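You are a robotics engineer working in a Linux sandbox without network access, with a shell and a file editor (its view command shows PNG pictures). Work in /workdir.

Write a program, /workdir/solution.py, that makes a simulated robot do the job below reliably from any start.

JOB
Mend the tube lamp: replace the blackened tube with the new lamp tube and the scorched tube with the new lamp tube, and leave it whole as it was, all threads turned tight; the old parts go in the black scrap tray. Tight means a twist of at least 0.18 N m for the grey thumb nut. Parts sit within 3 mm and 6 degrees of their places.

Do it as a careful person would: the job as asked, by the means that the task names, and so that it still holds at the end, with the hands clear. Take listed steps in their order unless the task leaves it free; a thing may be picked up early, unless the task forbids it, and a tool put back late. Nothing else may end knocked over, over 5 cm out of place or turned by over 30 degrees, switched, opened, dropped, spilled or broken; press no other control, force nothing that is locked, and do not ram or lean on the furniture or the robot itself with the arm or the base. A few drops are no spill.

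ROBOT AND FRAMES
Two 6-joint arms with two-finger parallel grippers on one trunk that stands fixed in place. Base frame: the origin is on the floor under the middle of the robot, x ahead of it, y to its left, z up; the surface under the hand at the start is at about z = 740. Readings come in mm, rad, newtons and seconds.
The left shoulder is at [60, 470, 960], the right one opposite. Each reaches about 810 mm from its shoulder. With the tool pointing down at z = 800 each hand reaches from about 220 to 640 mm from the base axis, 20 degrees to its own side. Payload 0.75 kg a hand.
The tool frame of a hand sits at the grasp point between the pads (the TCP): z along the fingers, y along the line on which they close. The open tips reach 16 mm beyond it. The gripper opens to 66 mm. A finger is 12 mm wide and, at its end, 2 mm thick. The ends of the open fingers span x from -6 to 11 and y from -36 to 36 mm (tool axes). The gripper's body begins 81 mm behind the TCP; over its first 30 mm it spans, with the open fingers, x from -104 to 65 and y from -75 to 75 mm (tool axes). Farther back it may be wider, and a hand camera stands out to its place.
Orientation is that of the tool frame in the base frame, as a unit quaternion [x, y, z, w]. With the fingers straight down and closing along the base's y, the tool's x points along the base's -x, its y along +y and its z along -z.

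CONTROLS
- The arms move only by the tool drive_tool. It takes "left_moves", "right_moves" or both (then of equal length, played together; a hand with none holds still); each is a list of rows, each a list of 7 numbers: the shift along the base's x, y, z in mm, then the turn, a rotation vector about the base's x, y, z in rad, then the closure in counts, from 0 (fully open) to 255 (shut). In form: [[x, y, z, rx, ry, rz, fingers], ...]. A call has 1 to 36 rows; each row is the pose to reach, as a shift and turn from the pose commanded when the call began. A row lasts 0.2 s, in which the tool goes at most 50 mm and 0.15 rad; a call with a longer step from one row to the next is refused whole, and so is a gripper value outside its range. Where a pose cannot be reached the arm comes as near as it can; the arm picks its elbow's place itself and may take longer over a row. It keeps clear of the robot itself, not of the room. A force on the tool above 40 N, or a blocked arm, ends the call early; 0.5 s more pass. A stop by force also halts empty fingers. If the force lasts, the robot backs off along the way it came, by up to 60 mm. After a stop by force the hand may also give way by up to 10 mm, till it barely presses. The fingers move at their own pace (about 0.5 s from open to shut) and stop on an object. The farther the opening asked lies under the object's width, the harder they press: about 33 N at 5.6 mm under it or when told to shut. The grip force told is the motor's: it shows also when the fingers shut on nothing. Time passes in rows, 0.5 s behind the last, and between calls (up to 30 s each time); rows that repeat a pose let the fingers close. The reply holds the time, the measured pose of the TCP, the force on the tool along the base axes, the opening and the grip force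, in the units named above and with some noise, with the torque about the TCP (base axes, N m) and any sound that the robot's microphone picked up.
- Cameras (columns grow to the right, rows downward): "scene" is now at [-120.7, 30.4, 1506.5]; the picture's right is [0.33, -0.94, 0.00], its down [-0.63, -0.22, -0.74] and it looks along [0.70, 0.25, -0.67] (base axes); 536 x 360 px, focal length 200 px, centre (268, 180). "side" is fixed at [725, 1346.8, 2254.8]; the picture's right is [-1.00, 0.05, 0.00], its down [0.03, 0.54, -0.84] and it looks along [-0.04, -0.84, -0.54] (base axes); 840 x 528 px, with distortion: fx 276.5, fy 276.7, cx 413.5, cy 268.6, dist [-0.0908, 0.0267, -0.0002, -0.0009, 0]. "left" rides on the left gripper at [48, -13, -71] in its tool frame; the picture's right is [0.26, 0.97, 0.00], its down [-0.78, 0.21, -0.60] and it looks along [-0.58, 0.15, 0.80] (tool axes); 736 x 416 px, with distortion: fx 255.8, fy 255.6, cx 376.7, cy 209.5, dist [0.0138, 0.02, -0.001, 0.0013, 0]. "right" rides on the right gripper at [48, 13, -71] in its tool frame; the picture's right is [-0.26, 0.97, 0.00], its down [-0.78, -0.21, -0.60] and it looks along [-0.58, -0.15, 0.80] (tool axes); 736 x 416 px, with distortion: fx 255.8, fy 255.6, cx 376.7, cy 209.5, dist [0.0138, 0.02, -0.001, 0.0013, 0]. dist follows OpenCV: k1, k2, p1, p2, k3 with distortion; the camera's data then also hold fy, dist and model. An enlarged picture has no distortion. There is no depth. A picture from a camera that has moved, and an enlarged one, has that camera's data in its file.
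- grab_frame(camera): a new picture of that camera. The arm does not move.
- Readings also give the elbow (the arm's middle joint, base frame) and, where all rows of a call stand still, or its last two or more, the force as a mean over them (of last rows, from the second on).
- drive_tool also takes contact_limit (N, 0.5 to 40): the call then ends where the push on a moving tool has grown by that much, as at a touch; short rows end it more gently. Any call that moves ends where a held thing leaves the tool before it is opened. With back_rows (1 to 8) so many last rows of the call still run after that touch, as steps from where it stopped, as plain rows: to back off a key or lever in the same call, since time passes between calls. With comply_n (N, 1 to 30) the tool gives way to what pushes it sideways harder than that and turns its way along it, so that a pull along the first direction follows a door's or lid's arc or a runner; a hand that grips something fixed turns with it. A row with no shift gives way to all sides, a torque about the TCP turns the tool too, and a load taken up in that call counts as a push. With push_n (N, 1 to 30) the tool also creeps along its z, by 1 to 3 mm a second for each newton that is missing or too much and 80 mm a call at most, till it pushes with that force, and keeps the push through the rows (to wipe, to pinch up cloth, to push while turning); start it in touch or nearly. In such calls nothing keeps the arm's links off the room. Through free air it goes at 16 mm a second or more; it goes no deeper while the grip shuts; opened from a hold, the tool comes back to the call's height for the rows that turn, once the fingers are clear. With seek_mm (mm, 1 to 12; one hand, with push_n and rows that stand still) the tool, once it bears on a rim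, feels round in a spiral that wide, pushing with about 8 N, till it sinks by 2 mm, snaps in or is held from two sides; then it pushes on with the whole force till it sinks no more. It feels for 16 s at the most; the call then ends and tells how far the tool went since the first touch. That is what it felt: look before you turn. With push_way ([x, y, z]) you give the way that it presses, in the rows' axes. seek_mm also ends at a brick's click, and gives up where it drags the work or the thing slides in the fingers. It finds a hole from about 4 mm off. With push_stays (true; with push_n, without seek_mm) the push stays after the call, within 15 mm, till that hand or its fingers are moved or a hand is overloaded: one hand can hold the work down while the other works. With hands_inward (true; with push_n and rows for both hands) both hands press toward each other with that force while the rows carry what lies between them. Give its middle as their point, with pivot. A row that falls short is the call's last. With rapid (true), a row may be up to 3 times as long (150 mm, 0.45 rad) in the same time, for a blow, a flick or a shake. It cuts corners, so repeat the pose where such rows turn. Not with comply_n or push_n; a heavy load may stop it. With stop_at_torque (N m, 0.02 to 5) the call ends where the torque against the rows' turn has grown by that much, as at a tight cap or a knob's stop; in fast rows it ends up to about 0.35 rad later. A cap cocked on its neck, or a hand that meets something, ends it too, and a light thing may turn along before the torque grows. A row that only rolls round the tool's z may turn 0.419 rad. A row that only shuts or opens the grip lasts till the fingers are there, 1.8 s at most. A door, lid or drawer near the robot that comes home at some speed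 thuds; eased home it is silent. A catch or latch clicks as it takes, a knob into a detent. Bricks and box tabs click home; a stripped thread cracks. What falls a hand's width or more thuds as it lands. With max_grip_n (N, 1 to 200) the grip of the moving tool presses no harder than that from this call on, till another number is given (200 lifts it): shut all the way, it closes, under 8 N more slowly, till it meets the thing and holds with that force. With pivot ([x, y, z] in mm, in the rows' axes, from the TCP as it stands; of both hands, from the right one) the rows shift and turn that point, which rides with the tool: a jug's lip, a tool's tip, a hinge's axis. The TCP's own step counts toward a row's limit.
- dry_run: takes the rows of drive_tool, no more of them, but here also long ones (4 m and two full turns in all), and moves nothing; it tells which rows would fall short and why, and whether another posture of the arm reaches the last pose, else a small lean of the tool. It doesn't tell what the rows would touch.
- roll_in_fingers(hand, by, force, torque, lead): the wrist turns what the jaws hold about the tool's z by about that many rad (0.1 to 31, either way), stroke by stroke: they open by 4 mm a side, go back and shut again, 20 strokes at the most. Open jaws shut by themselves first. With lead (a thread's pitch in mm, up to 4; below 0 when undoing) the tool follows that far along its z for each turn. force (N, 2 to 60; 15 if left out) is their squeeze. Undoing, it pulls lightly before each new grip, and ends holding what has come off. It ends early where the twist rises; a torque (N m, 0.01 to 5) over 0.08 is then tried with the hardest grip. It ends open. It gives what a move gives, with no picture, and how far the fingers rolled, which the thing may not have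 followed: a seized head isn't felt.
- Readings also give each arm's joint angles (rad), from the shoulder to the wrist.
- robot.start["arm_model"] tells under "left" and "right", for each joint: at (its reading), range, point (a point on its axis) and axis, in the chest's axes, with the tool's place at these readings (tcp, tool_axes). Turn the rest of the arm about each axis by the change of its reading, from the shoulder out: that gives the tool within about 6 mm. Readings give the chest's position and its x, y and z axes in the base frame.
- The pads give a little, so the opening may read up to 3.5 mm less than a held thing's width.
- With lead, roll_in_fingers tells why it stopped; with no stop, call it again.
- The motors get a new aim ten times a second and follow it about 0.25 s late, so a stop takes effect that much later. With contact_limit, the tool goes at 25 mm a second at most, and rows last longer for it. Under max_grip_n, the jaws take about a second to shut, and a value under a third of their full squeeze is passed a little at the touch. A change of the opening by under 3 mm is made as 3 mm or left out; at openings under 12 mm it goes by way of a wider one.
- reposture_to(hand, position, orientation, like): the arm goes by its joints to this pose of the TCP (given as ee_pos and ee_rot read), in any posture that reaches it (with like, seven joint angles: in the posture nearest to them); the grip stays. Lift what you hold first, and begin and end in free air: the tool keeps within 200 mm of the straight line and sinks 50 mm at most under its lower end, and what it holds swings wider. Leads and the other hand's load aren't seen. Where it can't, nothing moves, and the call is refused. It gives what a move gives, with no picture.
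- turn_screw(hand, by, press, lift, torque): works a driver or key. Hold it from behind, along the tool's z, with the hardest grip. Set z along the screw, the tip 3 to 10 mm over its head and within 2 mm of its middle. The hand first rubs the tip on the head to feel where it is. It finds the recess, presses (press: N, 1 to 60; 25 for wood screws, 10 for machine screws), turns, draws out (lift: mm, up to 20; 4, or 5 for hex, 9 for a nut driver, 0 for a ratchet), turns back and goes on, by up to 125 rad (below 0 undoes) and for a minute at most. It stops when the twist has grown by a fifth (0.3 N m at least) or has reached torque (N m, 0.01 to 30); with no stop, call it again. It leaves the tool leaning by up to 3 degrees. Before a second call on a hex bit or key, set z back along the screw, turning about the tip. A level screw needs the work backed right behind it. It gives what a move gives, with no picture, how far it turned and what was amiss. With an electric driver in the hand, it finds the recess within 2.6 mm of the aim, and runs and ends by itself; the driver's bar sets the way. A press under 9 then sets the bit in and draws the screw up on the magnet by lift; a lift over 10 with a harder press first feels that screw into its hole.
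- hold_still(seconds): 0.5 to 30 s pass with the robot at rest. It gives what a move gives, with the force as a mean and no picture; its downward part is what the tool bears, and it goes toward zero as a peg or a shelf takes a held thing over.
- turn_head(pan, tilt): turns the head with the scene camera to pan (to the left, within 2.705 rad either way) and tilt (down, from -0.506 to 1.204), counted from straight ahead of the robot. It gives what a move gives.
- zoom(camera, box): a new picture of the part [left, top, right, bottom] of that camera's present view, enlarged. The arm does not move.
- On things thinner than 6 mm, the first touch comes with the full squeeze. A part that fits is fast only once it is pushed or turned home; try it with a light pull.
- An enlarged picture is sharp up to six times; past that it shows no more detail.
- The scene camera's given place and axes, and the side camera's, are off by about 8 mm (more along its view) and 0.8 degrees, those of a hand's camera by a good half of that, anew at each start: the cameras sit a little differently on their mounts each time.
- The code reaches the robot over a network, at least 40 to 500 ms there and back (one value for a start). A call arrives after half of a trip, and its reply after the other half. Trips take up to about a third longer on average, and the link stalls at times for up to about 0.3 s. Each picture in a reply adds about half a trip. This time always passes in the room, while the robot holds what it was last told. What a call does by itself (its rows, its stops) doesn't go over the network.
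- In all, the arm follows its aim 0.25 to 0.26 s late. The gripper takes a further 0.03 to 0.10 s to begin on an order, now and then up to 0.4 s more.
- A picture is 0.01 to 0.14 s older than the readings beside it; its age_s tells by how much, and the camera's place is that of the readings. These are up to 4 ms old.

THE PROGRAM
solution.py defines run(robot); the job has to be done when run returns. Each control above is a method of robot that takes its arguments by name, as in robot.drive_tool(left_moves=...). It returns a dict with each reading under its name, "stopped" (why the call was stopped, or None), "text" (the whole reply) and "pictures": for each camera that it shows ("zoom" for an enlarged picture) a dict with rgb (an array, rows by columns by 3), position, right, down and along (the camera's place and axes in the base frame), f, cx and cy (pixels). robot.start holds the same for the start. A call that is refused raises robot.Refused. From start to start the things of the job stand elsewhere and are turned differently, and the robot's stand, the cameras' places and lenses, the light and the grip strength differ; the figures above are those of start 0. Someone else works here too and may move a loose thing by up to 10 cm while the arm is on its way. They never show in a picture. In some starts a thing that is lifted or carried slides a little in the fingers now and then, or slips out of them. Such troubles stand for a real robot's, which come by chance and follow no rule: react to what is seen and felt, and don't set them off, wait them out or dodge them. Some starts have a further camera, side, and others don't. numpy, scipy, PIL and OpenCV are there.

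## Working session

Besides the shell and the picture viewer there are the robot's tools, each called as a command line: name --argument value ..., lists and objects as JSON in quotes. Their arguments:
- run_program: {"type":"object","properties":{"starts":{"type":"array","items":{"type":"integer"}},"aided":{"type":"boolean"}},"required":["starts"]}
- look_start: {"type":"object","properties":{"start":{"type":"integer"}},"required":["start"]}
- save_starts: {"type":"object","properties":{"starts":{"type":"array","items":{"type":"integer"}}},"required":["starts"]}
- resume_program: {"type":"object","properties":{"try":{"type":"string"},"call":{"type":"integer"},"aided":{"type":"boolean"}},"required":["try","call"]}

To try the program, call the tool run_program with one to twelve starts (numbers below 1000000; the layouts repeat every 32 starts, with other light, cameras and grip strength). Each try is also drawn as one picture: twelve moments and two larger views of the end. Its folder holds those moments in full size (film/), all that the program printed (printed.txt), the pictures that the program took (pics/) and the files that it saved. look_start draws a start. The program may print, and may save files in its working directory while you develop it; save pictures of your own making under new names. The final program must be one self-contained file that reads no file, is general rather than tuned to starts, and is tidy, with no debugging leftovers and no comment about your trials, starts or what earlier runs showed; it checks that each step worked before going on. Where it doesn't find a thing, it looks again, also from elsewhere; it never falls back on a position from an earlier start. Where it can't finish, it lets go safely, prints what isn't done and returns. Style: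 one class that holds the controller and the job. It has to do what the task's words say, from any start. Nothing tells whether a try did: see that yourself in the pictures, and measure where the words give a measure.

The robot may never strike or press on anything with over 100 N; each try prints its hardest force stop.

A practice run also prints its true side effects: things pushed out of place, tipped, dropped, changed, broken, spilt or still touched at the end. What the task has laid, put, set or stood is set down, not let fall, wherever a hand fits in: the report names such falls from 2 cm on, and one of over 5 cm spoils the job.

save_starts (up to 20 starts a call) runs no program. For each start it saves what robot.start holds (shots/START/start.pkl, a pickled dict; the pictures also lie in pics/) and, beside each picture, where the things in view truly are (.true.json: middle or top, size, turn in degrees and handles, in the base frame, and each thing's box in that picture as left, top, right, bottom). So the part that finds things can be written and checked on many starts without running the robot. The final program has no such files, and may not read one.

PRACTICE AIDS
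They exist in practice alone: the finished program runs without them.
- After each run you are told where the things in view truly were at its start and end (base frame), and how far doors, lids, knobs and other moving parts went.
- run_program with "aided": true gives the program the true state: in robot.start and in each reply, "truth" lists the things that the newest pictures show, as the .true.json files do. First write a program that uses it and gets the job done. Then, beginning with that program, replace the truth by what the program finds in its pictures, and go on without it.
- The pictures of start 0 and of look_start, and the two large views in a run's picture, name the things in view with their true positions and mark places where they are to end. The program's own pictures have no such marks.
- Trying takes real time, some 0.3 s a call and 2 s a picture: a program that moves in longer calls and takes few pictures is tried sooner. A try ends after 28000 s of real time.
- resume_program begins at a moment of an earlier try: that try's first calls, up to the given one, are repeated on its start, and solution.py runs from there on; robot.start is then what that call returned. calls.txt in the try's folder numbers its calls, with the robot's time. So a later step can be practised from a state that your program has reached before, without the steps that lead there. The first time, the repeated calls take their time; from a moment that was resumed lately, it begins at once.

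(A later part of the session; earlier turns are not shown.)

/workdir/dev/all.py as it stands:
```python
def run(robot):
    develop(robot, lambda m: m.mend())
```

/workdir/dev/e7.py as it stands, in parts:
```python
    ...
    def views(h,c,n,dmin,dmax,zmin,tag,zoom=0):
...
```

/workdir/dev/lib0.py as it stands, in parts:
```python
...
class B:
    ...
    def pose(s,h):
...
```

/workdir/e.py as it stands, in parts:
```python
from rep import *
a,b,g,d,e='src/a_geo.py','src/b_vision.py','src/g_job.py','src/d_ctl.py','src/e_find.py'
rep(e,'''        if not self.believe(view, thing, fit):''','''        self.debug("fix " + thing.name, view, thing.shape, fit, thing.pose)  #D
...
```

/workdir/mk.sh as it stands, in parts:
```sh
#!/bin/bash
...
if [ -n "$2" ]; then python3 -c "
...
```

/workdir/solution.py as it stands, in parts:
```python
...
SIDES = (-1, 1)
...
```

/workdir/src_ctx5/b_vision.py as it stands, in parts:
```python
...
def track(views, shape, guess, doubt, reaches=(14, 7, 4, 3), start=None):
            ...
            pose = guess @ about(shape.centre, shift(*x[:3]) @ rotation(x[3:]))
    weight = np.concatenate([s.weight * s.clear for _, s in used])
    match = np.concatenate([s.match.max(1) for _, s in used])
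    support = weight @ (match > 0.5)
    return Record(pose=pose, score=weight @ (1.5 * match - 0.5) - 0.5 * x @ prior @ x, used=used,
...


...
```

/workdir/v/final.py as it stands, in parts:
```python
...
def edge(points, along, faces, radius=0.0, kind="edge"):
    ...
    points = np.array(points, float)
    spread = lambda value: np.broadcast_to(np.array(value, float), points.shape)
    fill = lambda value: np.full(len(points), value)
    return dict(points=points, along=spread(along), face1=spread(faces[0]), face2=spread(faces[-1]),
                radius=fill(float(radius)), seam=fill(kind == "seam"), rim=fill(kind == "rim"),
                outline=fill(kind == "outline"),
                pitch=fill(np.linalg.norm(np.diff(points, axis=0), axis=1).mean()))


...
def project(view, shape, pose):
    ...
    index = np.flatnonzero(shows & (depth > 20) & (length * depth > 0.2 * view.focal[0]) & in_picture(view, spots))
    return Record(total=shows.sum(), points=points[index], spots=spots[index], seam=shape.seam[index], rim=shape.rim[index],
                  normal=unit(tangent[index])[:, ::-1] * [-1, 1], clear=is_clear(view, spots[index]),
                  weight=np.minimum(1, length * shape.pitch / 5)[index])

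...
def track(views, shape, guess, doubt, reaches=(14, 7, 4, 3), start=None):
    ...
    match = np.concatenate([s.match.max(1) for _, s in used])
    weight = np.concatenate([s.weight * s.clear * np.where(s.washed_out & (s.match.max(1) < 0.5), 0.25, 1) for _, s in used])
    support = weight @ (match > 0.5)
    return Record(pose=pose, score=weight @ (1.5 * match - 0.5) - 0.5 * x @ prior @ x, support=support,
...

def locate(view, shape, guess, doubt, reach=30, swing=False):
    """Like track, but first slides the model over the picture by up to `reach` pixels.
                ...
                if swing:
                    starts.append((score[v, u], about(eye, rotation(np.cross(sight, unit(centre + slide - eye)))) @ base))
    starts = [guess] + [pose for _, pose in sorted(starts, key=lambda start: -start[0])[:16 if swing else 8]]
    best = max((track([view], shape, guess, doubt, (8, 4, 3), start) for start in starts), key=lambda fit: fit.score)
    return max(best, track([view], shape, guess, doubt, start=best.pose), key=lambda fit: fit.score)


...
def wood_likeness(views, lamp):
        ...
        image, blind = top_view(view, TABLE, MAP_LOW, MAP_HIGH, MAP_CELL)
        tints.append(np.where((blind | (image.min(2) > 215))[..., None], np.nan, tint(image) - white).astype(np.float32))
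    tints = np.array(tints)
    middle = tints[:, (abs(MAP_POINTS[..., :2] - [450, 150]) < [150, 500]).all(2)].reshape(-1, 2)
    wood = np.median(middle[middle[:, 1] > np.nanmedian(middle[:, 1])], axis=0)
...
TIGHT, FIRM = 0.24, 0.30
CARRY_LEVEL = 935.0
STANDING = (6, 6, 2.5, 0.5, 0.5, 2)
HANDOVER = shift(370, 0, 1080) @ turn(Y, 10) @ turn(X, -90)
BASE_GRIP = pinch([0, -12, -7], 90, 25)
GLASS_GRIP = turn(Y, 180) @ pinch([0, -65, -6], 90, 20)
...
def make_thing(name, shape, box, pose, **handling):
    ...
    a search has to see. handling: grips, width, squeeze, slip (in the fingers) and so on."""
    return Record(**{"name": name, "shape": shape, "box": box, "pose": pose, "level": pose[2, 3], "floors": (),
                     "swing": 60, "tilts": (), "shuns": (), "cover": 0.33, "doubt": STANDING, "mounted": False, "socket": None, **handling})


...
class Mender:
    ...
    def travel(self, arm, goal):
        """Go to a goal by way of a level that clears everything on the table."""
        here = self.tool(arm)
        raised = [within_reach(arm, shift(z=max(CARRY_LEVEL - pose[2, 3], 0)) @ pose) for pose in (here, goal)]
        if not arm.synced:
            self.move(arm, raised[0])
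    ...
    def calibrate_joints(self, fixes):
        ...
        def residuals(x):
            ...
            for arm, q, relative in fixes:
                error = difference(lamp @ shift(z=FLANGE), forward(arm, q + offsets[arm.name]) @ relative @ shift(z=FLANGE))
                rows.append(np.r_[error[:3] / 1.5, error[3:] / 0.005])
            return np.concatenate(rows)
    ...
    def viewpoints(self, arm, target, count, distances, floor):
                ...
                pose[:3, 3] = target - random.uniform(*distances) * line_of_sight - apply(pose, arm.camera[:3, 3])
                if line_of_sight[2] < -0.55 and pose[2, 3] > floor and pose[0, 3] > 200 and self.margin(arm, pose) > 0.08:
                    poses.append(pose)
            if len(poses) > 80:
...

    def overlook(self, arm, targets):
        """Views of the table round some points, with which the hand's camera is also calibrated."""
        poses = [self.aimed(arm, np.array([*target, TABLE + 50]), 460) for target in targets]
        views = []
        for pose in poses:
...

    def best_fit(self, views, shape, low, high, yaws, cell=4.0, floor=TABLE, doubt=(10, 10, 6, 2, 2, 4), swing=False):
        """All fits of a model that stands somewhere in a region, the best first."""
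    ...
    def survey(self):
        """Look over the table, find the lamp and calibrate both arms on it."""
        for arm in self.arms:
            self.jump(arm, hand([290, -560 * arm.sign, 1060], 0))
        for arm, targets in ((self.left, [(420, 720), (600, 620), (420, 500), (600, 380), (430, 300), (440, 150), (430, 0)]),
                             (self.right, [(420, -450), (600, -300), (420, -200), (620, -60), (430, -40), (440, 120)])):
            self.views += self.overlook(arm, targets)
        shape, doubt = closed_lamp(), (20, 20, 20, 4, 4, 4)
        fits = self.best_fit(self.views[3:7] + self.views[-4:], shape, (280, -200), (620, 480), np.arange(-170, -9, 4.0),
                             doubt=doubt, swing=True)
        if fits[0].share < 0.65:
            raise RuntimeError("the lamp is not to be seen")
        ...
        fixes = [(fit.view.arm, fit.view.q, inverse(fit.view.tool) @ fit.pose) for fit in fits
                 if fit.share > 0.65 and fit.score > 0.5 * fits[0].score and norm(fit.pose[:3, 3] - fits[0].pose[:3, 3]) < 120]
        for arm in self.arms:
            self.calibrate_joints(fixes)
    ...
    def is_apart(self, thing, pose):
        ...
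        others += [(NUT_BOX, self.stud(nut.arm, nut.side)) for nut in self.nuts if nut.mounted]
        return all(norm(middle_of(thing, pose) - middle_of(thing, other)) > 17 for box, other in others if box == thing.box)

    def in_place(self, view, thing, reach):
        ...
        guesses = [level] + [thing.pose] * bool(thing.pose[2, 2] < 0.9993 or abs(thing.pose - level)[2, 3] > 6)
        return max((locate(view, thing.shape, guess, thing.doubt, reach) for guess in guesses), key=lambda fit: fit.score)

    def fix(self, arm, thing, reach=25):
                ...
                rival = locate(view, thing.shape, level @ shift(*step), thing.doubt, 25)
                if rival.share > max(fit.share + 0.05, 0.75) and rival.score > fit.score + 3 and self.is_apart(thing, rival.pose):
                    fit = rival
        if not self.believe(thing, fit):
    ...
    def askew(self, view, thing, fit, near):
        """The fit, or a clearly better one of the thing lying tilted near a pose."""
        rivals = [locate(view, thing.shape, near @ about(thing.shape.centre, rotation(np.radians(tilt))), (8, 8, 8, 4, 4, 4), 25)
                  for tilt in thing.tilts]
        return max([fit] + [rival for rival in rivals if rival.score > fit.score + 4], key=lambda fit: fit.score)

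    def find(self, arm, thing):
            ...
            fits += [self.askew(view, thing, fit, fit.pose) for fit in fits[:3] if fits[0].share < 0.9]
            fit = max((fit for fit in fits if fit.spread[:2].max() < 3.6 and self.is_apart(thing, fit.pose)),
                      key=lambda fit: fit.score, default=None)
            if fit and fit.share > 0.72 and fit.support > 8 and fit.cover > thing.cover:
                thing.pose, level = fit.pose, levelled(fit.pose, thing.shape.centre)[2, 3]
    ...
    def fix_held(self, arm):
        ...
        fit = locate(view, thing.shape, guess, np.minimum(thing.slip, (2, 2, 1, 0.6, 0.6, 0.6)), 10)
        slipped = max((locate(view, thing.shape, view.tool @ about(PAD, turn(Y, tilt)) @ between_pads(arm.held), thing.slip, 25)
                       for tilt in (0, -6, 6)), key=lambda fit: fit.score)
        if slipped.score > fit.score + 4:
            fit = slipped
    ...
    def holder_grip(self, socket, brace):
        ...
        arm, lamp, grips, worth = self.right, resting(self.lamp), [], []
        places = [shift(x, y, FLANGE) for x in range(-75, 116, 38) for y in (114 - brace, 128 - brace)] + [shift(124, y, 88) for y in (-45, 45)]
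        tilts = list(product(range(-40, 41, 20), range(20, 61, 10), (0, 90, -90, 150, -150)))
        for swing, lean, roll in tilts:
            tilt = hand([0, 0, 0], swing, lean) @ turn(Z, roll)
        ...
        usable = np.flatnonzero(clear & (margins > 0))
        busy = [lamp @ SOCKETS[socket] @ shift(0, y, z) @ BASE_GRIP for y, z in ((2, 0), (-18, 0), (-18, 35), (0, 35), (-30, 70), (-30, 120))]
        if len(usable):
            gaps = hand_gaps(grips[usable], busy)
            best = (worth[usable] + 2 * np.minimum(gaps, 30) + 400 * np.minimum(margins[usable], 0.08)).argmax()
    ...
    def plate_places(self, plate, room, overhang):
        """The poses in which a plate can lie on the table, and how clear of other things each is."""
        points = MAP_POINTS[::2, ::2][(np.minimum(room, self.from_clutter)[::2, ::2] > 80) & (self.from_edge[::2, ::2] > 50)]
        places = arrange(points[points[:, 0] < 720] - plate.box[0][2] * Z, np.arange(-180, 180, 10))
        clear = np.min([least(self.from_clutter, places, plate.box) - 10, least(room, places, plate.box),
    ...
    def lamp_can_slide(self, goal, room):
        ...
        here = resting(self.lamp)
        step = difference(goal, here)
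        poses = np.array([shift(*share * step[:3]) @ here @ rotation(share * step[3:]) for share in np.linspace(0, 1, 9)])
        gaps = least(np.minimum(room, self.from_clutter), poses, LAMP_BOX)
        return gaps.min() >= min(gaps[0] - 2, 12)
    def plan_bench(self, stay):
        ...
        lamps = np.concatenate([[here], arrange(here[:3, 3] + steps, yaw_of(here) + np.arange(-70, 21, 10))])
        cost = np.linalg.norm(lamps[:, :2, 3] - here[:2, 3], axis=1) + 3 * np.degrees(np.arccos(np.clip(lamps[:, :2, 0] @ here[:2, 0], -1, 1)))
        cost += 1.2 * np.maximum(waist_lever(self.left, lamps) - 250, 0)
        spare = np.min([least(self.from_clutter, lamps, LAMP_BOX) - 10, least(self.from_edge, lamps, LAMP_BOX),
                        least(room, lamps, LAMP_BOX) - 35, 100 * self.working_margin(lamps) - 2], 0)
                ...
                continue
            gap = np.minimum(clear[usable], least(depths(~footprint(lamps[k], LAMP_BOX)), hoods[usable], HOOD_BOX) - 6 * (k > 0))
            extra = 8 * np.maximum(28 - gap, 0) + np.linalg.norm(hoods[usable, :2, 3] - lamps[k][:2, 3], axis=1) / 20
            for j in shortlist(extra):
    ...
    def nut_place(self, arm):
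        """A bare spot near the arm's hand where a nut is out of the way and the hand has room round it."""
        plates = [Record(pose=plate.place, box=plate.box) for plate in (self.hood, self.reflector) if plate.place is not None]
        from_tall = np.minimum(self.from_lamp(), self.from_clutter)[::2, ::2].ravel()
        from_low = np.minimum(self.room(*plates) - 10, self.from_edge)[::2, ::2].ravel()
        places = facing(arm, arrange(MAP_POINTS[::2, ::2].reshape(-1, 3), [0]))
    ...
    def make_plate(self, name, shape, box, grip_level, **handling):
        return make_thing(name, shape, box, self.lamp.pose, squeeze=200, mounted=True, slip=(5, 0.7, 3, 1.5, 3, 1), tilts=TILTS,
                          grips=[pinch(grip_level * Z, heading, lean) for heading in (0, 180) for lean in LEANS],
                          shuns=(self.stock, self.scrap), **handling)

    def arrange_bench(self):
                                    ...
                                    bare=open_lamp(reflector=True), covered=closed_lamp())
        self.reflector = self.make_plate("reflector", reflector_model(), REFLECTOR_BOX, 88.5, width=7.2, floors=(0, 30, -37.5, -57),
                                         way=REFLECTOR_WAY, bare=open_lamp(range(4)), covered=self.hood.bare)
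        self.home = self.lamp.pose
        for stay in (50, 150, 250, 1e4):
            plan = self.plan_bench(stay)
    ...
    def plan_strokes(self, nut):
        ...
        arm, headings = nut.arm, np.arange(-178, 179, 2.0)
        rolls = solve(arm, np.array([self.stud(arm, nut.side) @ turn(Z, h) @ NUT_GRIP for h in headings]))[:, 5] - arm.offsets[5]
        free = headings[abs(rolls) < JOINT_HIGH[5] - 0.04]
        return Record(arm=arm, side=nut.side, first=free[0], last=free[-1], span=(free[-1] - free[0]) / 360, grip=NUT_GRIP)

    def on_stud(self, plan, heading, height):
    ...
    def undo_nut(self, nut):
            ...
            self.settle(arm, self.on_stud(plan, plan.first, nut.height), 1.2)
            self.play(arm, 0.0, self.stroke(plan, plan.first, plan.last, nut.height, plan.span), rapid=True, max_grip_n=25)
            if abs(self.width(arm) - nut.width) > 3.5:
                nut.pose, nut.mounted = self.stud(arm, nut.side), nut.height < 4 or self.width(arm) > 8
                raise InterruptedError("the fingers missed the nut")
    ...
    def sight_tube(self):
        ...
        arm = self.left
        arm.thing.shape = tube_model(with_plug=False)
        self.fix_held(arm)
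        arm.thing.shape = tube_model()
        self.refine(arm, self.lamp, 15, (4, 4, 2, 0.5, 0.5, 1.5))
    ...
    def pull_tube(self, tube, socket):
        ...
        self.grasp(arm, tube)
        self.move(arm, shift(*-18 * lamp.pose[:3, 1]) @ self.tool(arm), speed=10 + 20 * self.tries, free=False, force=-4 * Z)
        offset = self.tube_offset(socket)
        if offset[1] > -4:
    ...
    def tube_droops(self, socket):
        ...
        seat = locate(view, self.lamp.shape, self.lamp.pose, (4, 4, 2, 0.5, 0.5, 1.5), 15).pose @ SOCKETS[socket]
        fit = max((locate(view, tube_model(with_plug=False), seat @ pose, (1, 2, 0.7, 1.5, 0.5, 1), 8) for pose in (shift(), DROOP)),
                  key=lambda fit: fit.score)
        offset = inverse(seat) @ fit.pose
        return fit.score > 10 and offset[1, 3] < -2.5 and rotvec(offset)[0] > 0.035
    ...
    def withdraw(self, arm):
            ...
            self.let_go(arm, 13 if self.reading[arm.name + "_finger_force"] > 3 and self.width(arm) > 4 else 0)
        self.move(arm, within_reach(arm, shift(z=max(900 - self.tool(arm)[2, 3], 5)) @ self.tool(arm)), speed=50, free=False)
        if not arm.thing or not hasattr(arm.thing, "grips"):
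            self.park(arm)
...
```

```bash
cd /workdir && python3 - <<'E'
from rep import *
B,D,E_,F,G=['src/'+n for n in ('b_vision.py','d_ctl.py','e_find.py','f_plan.py','g_job.py')]
rep(B,'''    return Record(total=shows.sum(), points=points[index], spots=spots[index], seam=shape.seam[index], rim=shape.rim[index],
                  normal=unit(tangent[index])[:, ::-1] * [-1, 1], clear=is_clear(view, spots[index]),
''','''    return Record(total=shows.sum(), points=points[index], spots=spots[index], clear=is_clear(view, spots[index]),
                  normal=unit(tangent[index])[:, ::-1] * [-1, 1], seam=shape.seam[index], rim=shape.rim[index],
''')
rep(B,'''    weight = np.concatenate([s.weight * s.clear * np.where(s.washed_out & (s.match.max(1) < 0.5), 0.25, 1) for _, s in used])
''','''    weight = np.concatenate([s.weight * s.clear for _, s in used])
    weight[np.concatenate([s.washed_out for _, s in used]) & (match < 0.5)] *= 0.25
''')
rep(B,'''                    starts.append((score[v, u], about(eye, rotation(np.cross(sight, unit(centre + slide - eye)))) @ base))
''','''                    pan = rotation(np.cross(sight, unit(centre + slide - eye)))
                    starts.append((score[v, u], about(eye, pan) @ base))
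''')
rep(B,'''        tints.append(np.where((blind | (image.min(2) > 215))[..., None], np.nan, tint(image) - white).astype(np.float32))
    tints = np.array(tints)
''','''        tints.append(np.where((blind | (image.min(2) > 215))[..., None], np.nan, tint(image) - white))
    tints = np.array(tints, np.float32)
''')
rep(B,'''    spread = lambda value: np.broadcast_to(np.array(value, float), points.shape)
    fill = lambda value: np.full(len(points), value)
    return dict(points=points, along=spread(along), face1=spread(faces[0]), face2=spread(faces[-1]),
                radius=fill(float(radius)), seam=fill(kind == "seam"), rim=fill(kind == "rim"),
                outline=fill(kind == "outline"),
                pitch=fill(np.linalg.norm(np.diff(points, axis=0), axis=1).mean()))
''','''    spread, fill = partial(np.full, points.shape, dtype=float), partial(np.full, len(points))
    return dict(points=points, along=spread(along), face1=spread(faces[0]), face2=spread(faces[-1]),
                radius=fill(float(radius)), pitch=fill(np.linalg.norm(np.diff(points, axis=0), axis=1).mean()),
                seam=fill(kind == "seam"), rim=fill(kind == "rim"), outline=fill(kind == "outline"))
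''')
rep(D,'''    return Record(**{"name": name, "shape": shape, "box": box, "pose": pose, "level": pose[2, 3], "floors": (),
                     "swing": 60, "tilts": (), "shuns": (), "cover": 0.33, "doubt": STANDING, "mounted": False, "socket": None, **handling})
''','''    usual = dict(floors=(), swing=60, tilts=(), shuns=(), cover=0.33, mounted=False, socket=None)
    return Record(name=name, shape=shape, box=box, pose=pose, level=pose[2, 3], **{**usual, **handling})
''')
rep(E_,'thing.doubt','STANDING',2)
rep(D,'''                error = difference(lamp @ shift(z=FLANGE), forward(arm, q + offsets[arm.name]) @ relative @ shift(z=FLANGE))
''','''                seen = forward(arm, q + offsets[arm.name]) @ relative
                error = difference(lamp @ shift(z=FLANGE), seen @ shift(z=FLANGE))
''')
rep(D,'''                if line_of_sight[2] < -0.55 and pose[2, 3] > floor and pose[0, 3] > 200 and self.margin(arm, pose) > 0.08:
''','''                free = pose[2, 3] > floor and pose[0, 3] > 200
                if free and line_of_sight[2] < -0.55 and self.margin(arm, pose) > 0.08:
''')
rep(D,'''CARRY_LEVEL = 935.0
''','''CARRY_LEVEL = 935.0
SWEEPS = {"left": [(420, 720), (600, 620), (420, 500), (600, 380), (430, 300), (440, 150), (430, 0)],
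          "right": [(420, -450), (600, -300), (420, -200), (620, -60), (430, -40), (440, 120)]}
''')
rep(D,'''    def overlook(self, arm, targets):
        """Views of the table round some points, with which the hand's camera is also calibrated."""
        poses = [self.aimed(arm, np.array([*target, TABLE + 50]), 460) for target in targets]
''','''    def overlook(self, arm):
        """Views of the table on an arm's side, with which the hand's camera is also calibrated."""
        poses = [self.aimed(arm, np.array([*target, TABLE + 50]), 460) for target in SWEEPS[arm.name]]
''')
rep(E_,'''        for arm, targets in ((self.left, [(420, 720), (600, 620), (420, 500), (600, 380), (430, 300), (440, 150), (430, 0)]),
                             (self.right, [(420, -450), (600, -300), (420, -200), (620, -60), (430, -40), (440, 120)])):
            self.views += self.overlook(arm, targets)
''','''        for arm in self.arms:
            self.views += self.overlook(arm)
''')
rep(E_,'''        fits = self.best_fit(self.views[3:7] + self.views[-4:], shape, (280, -200), (620, 480), np.arange(-170, -9, 4.0),
                             doubt=doubt, swing=True)
''','''        fits = self.best_fit(self.views[3:7] + self.views[-4:], shape, (280, -200), (620, 480),
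                             np.arange(-170, -9, 4.0), doubt=doubt, swing=True)
''')
rep(E_,'''                 if fit.share > 0.65 and fit.score > 0.5 * fits[0].score and norm(fit.pose[:3, 3] - fits[0].pose[:3, 3]) < 120]
''','''                 if fit.share > 0.65 and fit.score > fits[0].score / 2 and norm((fit.pose - fits[0].pose)[:3, 3]) < 120]
''')
rep(E_,'''        return all(norm(middle_of(thing, pose) - middle_of(thing, other)) > 17 for box, other in others if box == thing.box)
''','''        middle = middle_of(thing, pose)
        return all(norm(middle_of(thing, other) - middle) > 17 for box, other in others if box == thing.box)
''')
rep(E_,'''                if rival.share > max(fit.share + 0.05, 0.75) and rival.score > fit.score + 3 and self.is_apart(thing, rival.pose):
''','''                better = rival.share > max(fit.share + 0.05, 0.75) and rival.score > fit.score + 3
                if better and self.is_apart(thing, rival.pose):
''')
rep(E_,'''        rivals = [locate(view, thing.shape, near @ about(thing.shape.centre, rotation(np.radians(tilt))), (8, 8, 8, 4, 4, 4), 25)
                  for tilt in thing.tilts]
''','''        guesses = [near @ about(thing.shape.centre, rotation(np.radians(tilt))) for tilt in thing.tilts]
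        rivals = [locate(view, thing.shape, guess, (8, 8, 8, 4, 4, 4), 25) for guess in guesses]
''')
rep(E_,'''        slipped = max((locate(view, thing.shape, view.tool @ about(PAD, turn(Y, tilt)) @ between_pads(arm.held), thing.slip, 25)
                       for tilt in (0, -6, 6)), key=lambda fit: fit.score)
''','''        tilted = [view.tool @ about(PAD, turn(Y, tilt)) @ between_pads(arm.held) for tilt in (0, -6, 6)]
        slipped = best_of(locate(view, thing.shape, pose, thing.slip, 25) for pose in tilted)
''')
rep(B,'''def locate(view''','''def best_of(fits):
    return max(fits, key=lambda fit: fit.score, default=None)


def locate(view''')
rep(B,'''    best = max((track([view], shape, guess, doubt, (8, 4, 3), start) for start in starts), key=lambda fit: fit.score)
    return max(best, track([view], shape, guess, doubt, start=best.pose), key=lambda fit: fit.score)
''','''    fit = best_of(track([view], shape, guess, doubt, (8, 4, 3), start) for start in starts)
    return best_of([fit, track([view], shape, guess, doubt, start=fit.pose)])
''')
rep(E_,'''max((locate(view, thing.shape, guess, STANDING, reach) for guess in guesses), key=lambda fit: fit.score)''','''best_of(locate(view, thing.shape, guess, STANDING, reach) for guess in guesses)''')
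rep(E_,'''max([fit] + [rival for rival in rivals if rival.score > fit.score + 4], key=lambda fit: fit.score)''','''best_of([fit] + [rival for rival in rivals if rival.score > fit.score + 4])''')
rep(E_,'''            fit = max((fit for fit in fits if fit.spread[:2].max() < 3.6 and self.is_apart(thing, fit.pose)),
                      key=lambda fit: fit.score, default=None)
''','''            fit = best_of(fit for fit in fits if fit.spread[:2].max() < 3.6 and self.is_apart(thing, fit.pose))
''')
rep(E_,'best_fit','fits_in',0)
rep(F,'''        places = [shift(x, y, FLANGE) for x in range(-75, 116, 38) for y in (114 - brace, 128 - brace)] + [shift(124, y, 88) for y in (-45, 45)]
''','''        places = [shift(x, y, FLANGE) for x in range(-75, 116, 38) for y in (114 - brace, 128 - brace)]
        places += [shift(124, y, 88) for y in (-45, 45)]
''')
rep(F,'''        busy = [lamp @ SOCKETS[socket] @ shift(0, y, z) @ BASE_GRIP for y, z in ((2, 0), (-18, 0), (-18, 35), (0, 35), (-30, 70), (-30, 120))]
''','''        busy = [lamp @ SOCKETS[socket] @ shift(0, y, z) @ BASE_GRIP
                for y, z in ((2, 0), (-18, 0), (-18, 35), (0, 35), (-30, 70), (-30, 120))]
''')
rep(F,'''        points = MAP_POINTS[::2, ::2][(np.minimum(room, self.from_clutter)[::2, ::2] > 80) & (self.from_edge[::2, ::2] > 50)]
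''','''        roomy = (np.minimum(room, self.from_clutter) > 80) & (self.from_edge > 50)
        points = MAP_POINTS[::2, ::2][roomy[::2, ::2]]
''')
rep(F,'''        step = difference(goal, here)
        poses = np.array([shift(*share * step[:3]) @ here @ rotation(share * step[3:]) for share in np.linspace(0, 1, 9)])
''','''        steps = np.linspace(0, difference(goal, here), 9)
        poses = np.array([shift(*step[:3]) @ here @ rotation(step[3:]) for step in steps])
''')
rep(F,'''        cost = np.linalg.norm(lamps[:, :2, 3] - here[:2, 3], axis=1) + 3 * np.degrees(np.arccos(np.clip(lamps[:, :2, 0] @ here[:2, 0], -1, 1)))
''','''        cost = np.linalg.norm(lamps[:, :2, 3] - here[:2, 3], axis=1)
        cost += 3 * np.degrees(np.arccos(np.clip(lamps[:, :2, 0] @ here[:2, 0], -1, 1)))
''')
rep(F,'''            gap = np.minimum(clear[usable], least(depths(~footprint(lamps[k], LAMP_BOX)), hoods[usable], HOOD_BOX) - 6 * (k > 0))
''','''            from_lamp = depths(~footprint(lamps[k], LAMP_BOX)) - 6 * (k > 0)
            gap = np.minimum(clear[usable], least(from_lamp, hoods[usable], HOOD_BOX))
''')
rep(F,'''        plates = [Record(pose=plate.place, box=plate.box) for plate in (self.hood, self.reflector) if plate.place is not None]
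''','''        plates = [Record(pose=plate.place, box=plate.box)
                  for plate in (self.hood, self.reflector) if plate.place is not None]
''')
rep(G,'''        return make_thing(name, shape, box, self.lamp.pose, squeeze=200, mounted=True, slip=(5, 0.7, 3, 1.5, 3, 1), tilts=TILTS,
                          grips=[pinch(grip_level * Z, heading, lean) for heading in (0, 180) for lean in LEANS],
                          shuns=(self.stock, self.scrap), **handling)
''','''        return make_thing(name, shape, box, self.lamp.pose, squeeze=200, mounted=True, slip=(5, 0.7, 3, 1.5, 3, 1),
                          grips=[pinch(grip_level * Z, heading, lean) for heading in (0, 180) for lean in LEANS],
                          tilts=TILTS, shuns=(self.stock, self.scrap), **handling)
''')
rep(G,'''width=7.2, floors=(0, 30, -37.5, -57),
                                         way=REFLECTOR_WAY, bare=open_lamp(range(4)), covered=self.hood.bare)
''','''width=7.2,
                                         floors=(0, 30, -37.5, -57), way=REFLECTOR_WAY,
                                         bare=open_lamp(range(4)), covered=self.hood.bare)
''')
rep(G,'''        rolls = solve(arm, np.array([self.stud(arm, nut.side) @ turn(Z, h) @ NUT_GRIP for h in headings]))[:, 5] - arm.offsets[5]
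        free = headings[abs(rolls) < JOINT_HIGH[5] - 0.04]
        return Record(arm=arm, side=nut.side, first=free[0], last=free[-1], span=(free[-1] - free[0]) / 360, grip=NUT_GRIP)
''','''        poses = np.array([self.stud(arm, nut.side) @ turn(Z, heading) @ NUT_GRIP for heading in headings])
        first, *_, last = headings[abs(solve(arm, poses)[:, 5] - arm.offsets[5]) < JOINT_HIGH[5] - 0.04]
        return Record(arm=arm, side=nut.side, first=first, last=last, span=(last - first) / 360, grip=NUT_GRIP)
''')
rep(G,'''            self.play(arm, 0.0, self.stroke(plan, plan.first, plan.last, nut.height, plan.span), rapid=True, max_grip_n=25)
''','''            self.play(arm, 0.0, self.stroke(plan, plan.first, plan.last, nut.height, plan.span),
                      rapid=True, max_grip_n=25)
''')
rep(G,'''        self.move(arm, shift(*-18 * lamp.pose[:3, 1]) @ self.tool(arm), speed=10 + 20 * self.tries, free=False, force=-4 * Z)
''','''        pulled = shift(*-18 * lamp.pose[:3, 1]) @ self.tool(arm)
        self.move(arm, pulled, speed=10 + 20 * self.tries, free=False, force=-4 * Z)
''')
rep(G,'''        fit = max((locate(view, tube_model(with_plug=False), seat @ pose, (1, 2, 0.7, 1.5, 0.5, 1), 8) for pose in (shift(), DROOP)),
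                  key=lambda fit: fit.score)
''','''        shape = tube_model(with_plug=False)
        fit = best_of(locate(view, shape, pose, (1, 2, 0.7, 1.5, 0.5, 1), 8) for pose in (seat, seat @ DROOP))
''')
rep(G,'''        self.move(arm, within_reach(arm, shift(z=max(900 - self.tool(arm)[2, 3], 5)) @ self.tool(arm)), speed=50, free=False)
''','''        here = self.tool(arm)
        self.move(arm, within_reach(arm, shift(z=max(900 - here[2, 3], 5)) @ here), speed=50, free=False)
''')
E
./final.sh v/final.py | tail -2; grep -v '#D$' -h src/*.py | awk 'length>120'; grep -n "doubt=" src/*.py
```

```text
2100 v/final.py
0
src/e_find.py:4:    def fits_in(self, views, shape, low, high, yaws, cell=4.0, floor=TABLE, doubt=(10, 10, 6, 2, 2, 4), swing=False):
src/e_find.py:21:                             np.arange(-170, -9, 4.0), doubt=doubt, swing=True)
```

```bash
cd /workdir && ./mk.sh dev/all.py && python3 chk.py solution.py | grep -v "unused local"; ./py t46.py | head -8; cat > t51.py <<'E'
from off2 import *
run='042_start211'; st=pickle.load(open(f'runs/{run}/state_map_table.pkl','rb')); m=Mender.__new__(Mender); m.__dict__.update(st)
m.arrange_bench(); m.nuts=[m.make_nut(s) for s in SIDES]; p=m.plan_strokes(m.nuts[0]); print(p.first,p.last,p.span)
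V=views(run); n=sorted(V)[-20]; v=view(V[n]); m.look=lambda arm:v; m.debug=lambda *a:print(a[0],a[3].share)
m.left.thing=m.make_tube('t',shift()); m.left.held=inverse(BASE_GRIP); m.fix_held(m.left); print(m.tube_droops(0))
vs=[view(V[k]) for k in sorted(V)[:5]]; print(np.nanmean(wood_likeness(vs,m.lamp.pose))); print(m.fits_in(vs[3:],closed_lamp(),(280,-200),(620,480),np.arange(-170,-9,4.0),doubt=(20,20,20,4,4,4),swing=True)[0].share)
E
./py t51.py
```

```text
undefined STATE restore
unused globals {'time', 'run'}
unused methods {'restore', 'dump', 'mend', '__init__'}
find scrap tray 1.0 39 [ 400.  -179.   739.6] [ 402.  -179.5  737.2]
fix scrap tray 1.0 31 [ 399.7 -178.8  739.9] [ 400.  -179.   739.6]
True
find scorched 0.81 52 [ 504.4 -212.3  765.7] [ 503.3 -213.8  770.1]
fix scorched 0.79 55 [ 504.4 -212.2  766.8] [ 504.4 -212.3  765.7]
True
holder 0 [ 36. 124.] (20, 30, 0) 32.0 0.17
[ 39.8 124.  126. ]
plan None [600. 360.] 31.968997955322266 0.9845008850097656
reflector place [ 620. -230.] 30.0
-168.0 166.0 0.9277777777777778
      loose 35.3 0.90 tight 34.1 0.87
held t 0.8705632062221208
   seated? [0. 0. 0.] [0. 0. 0.] 0
False
0.52894974
0.9068808718220366
```

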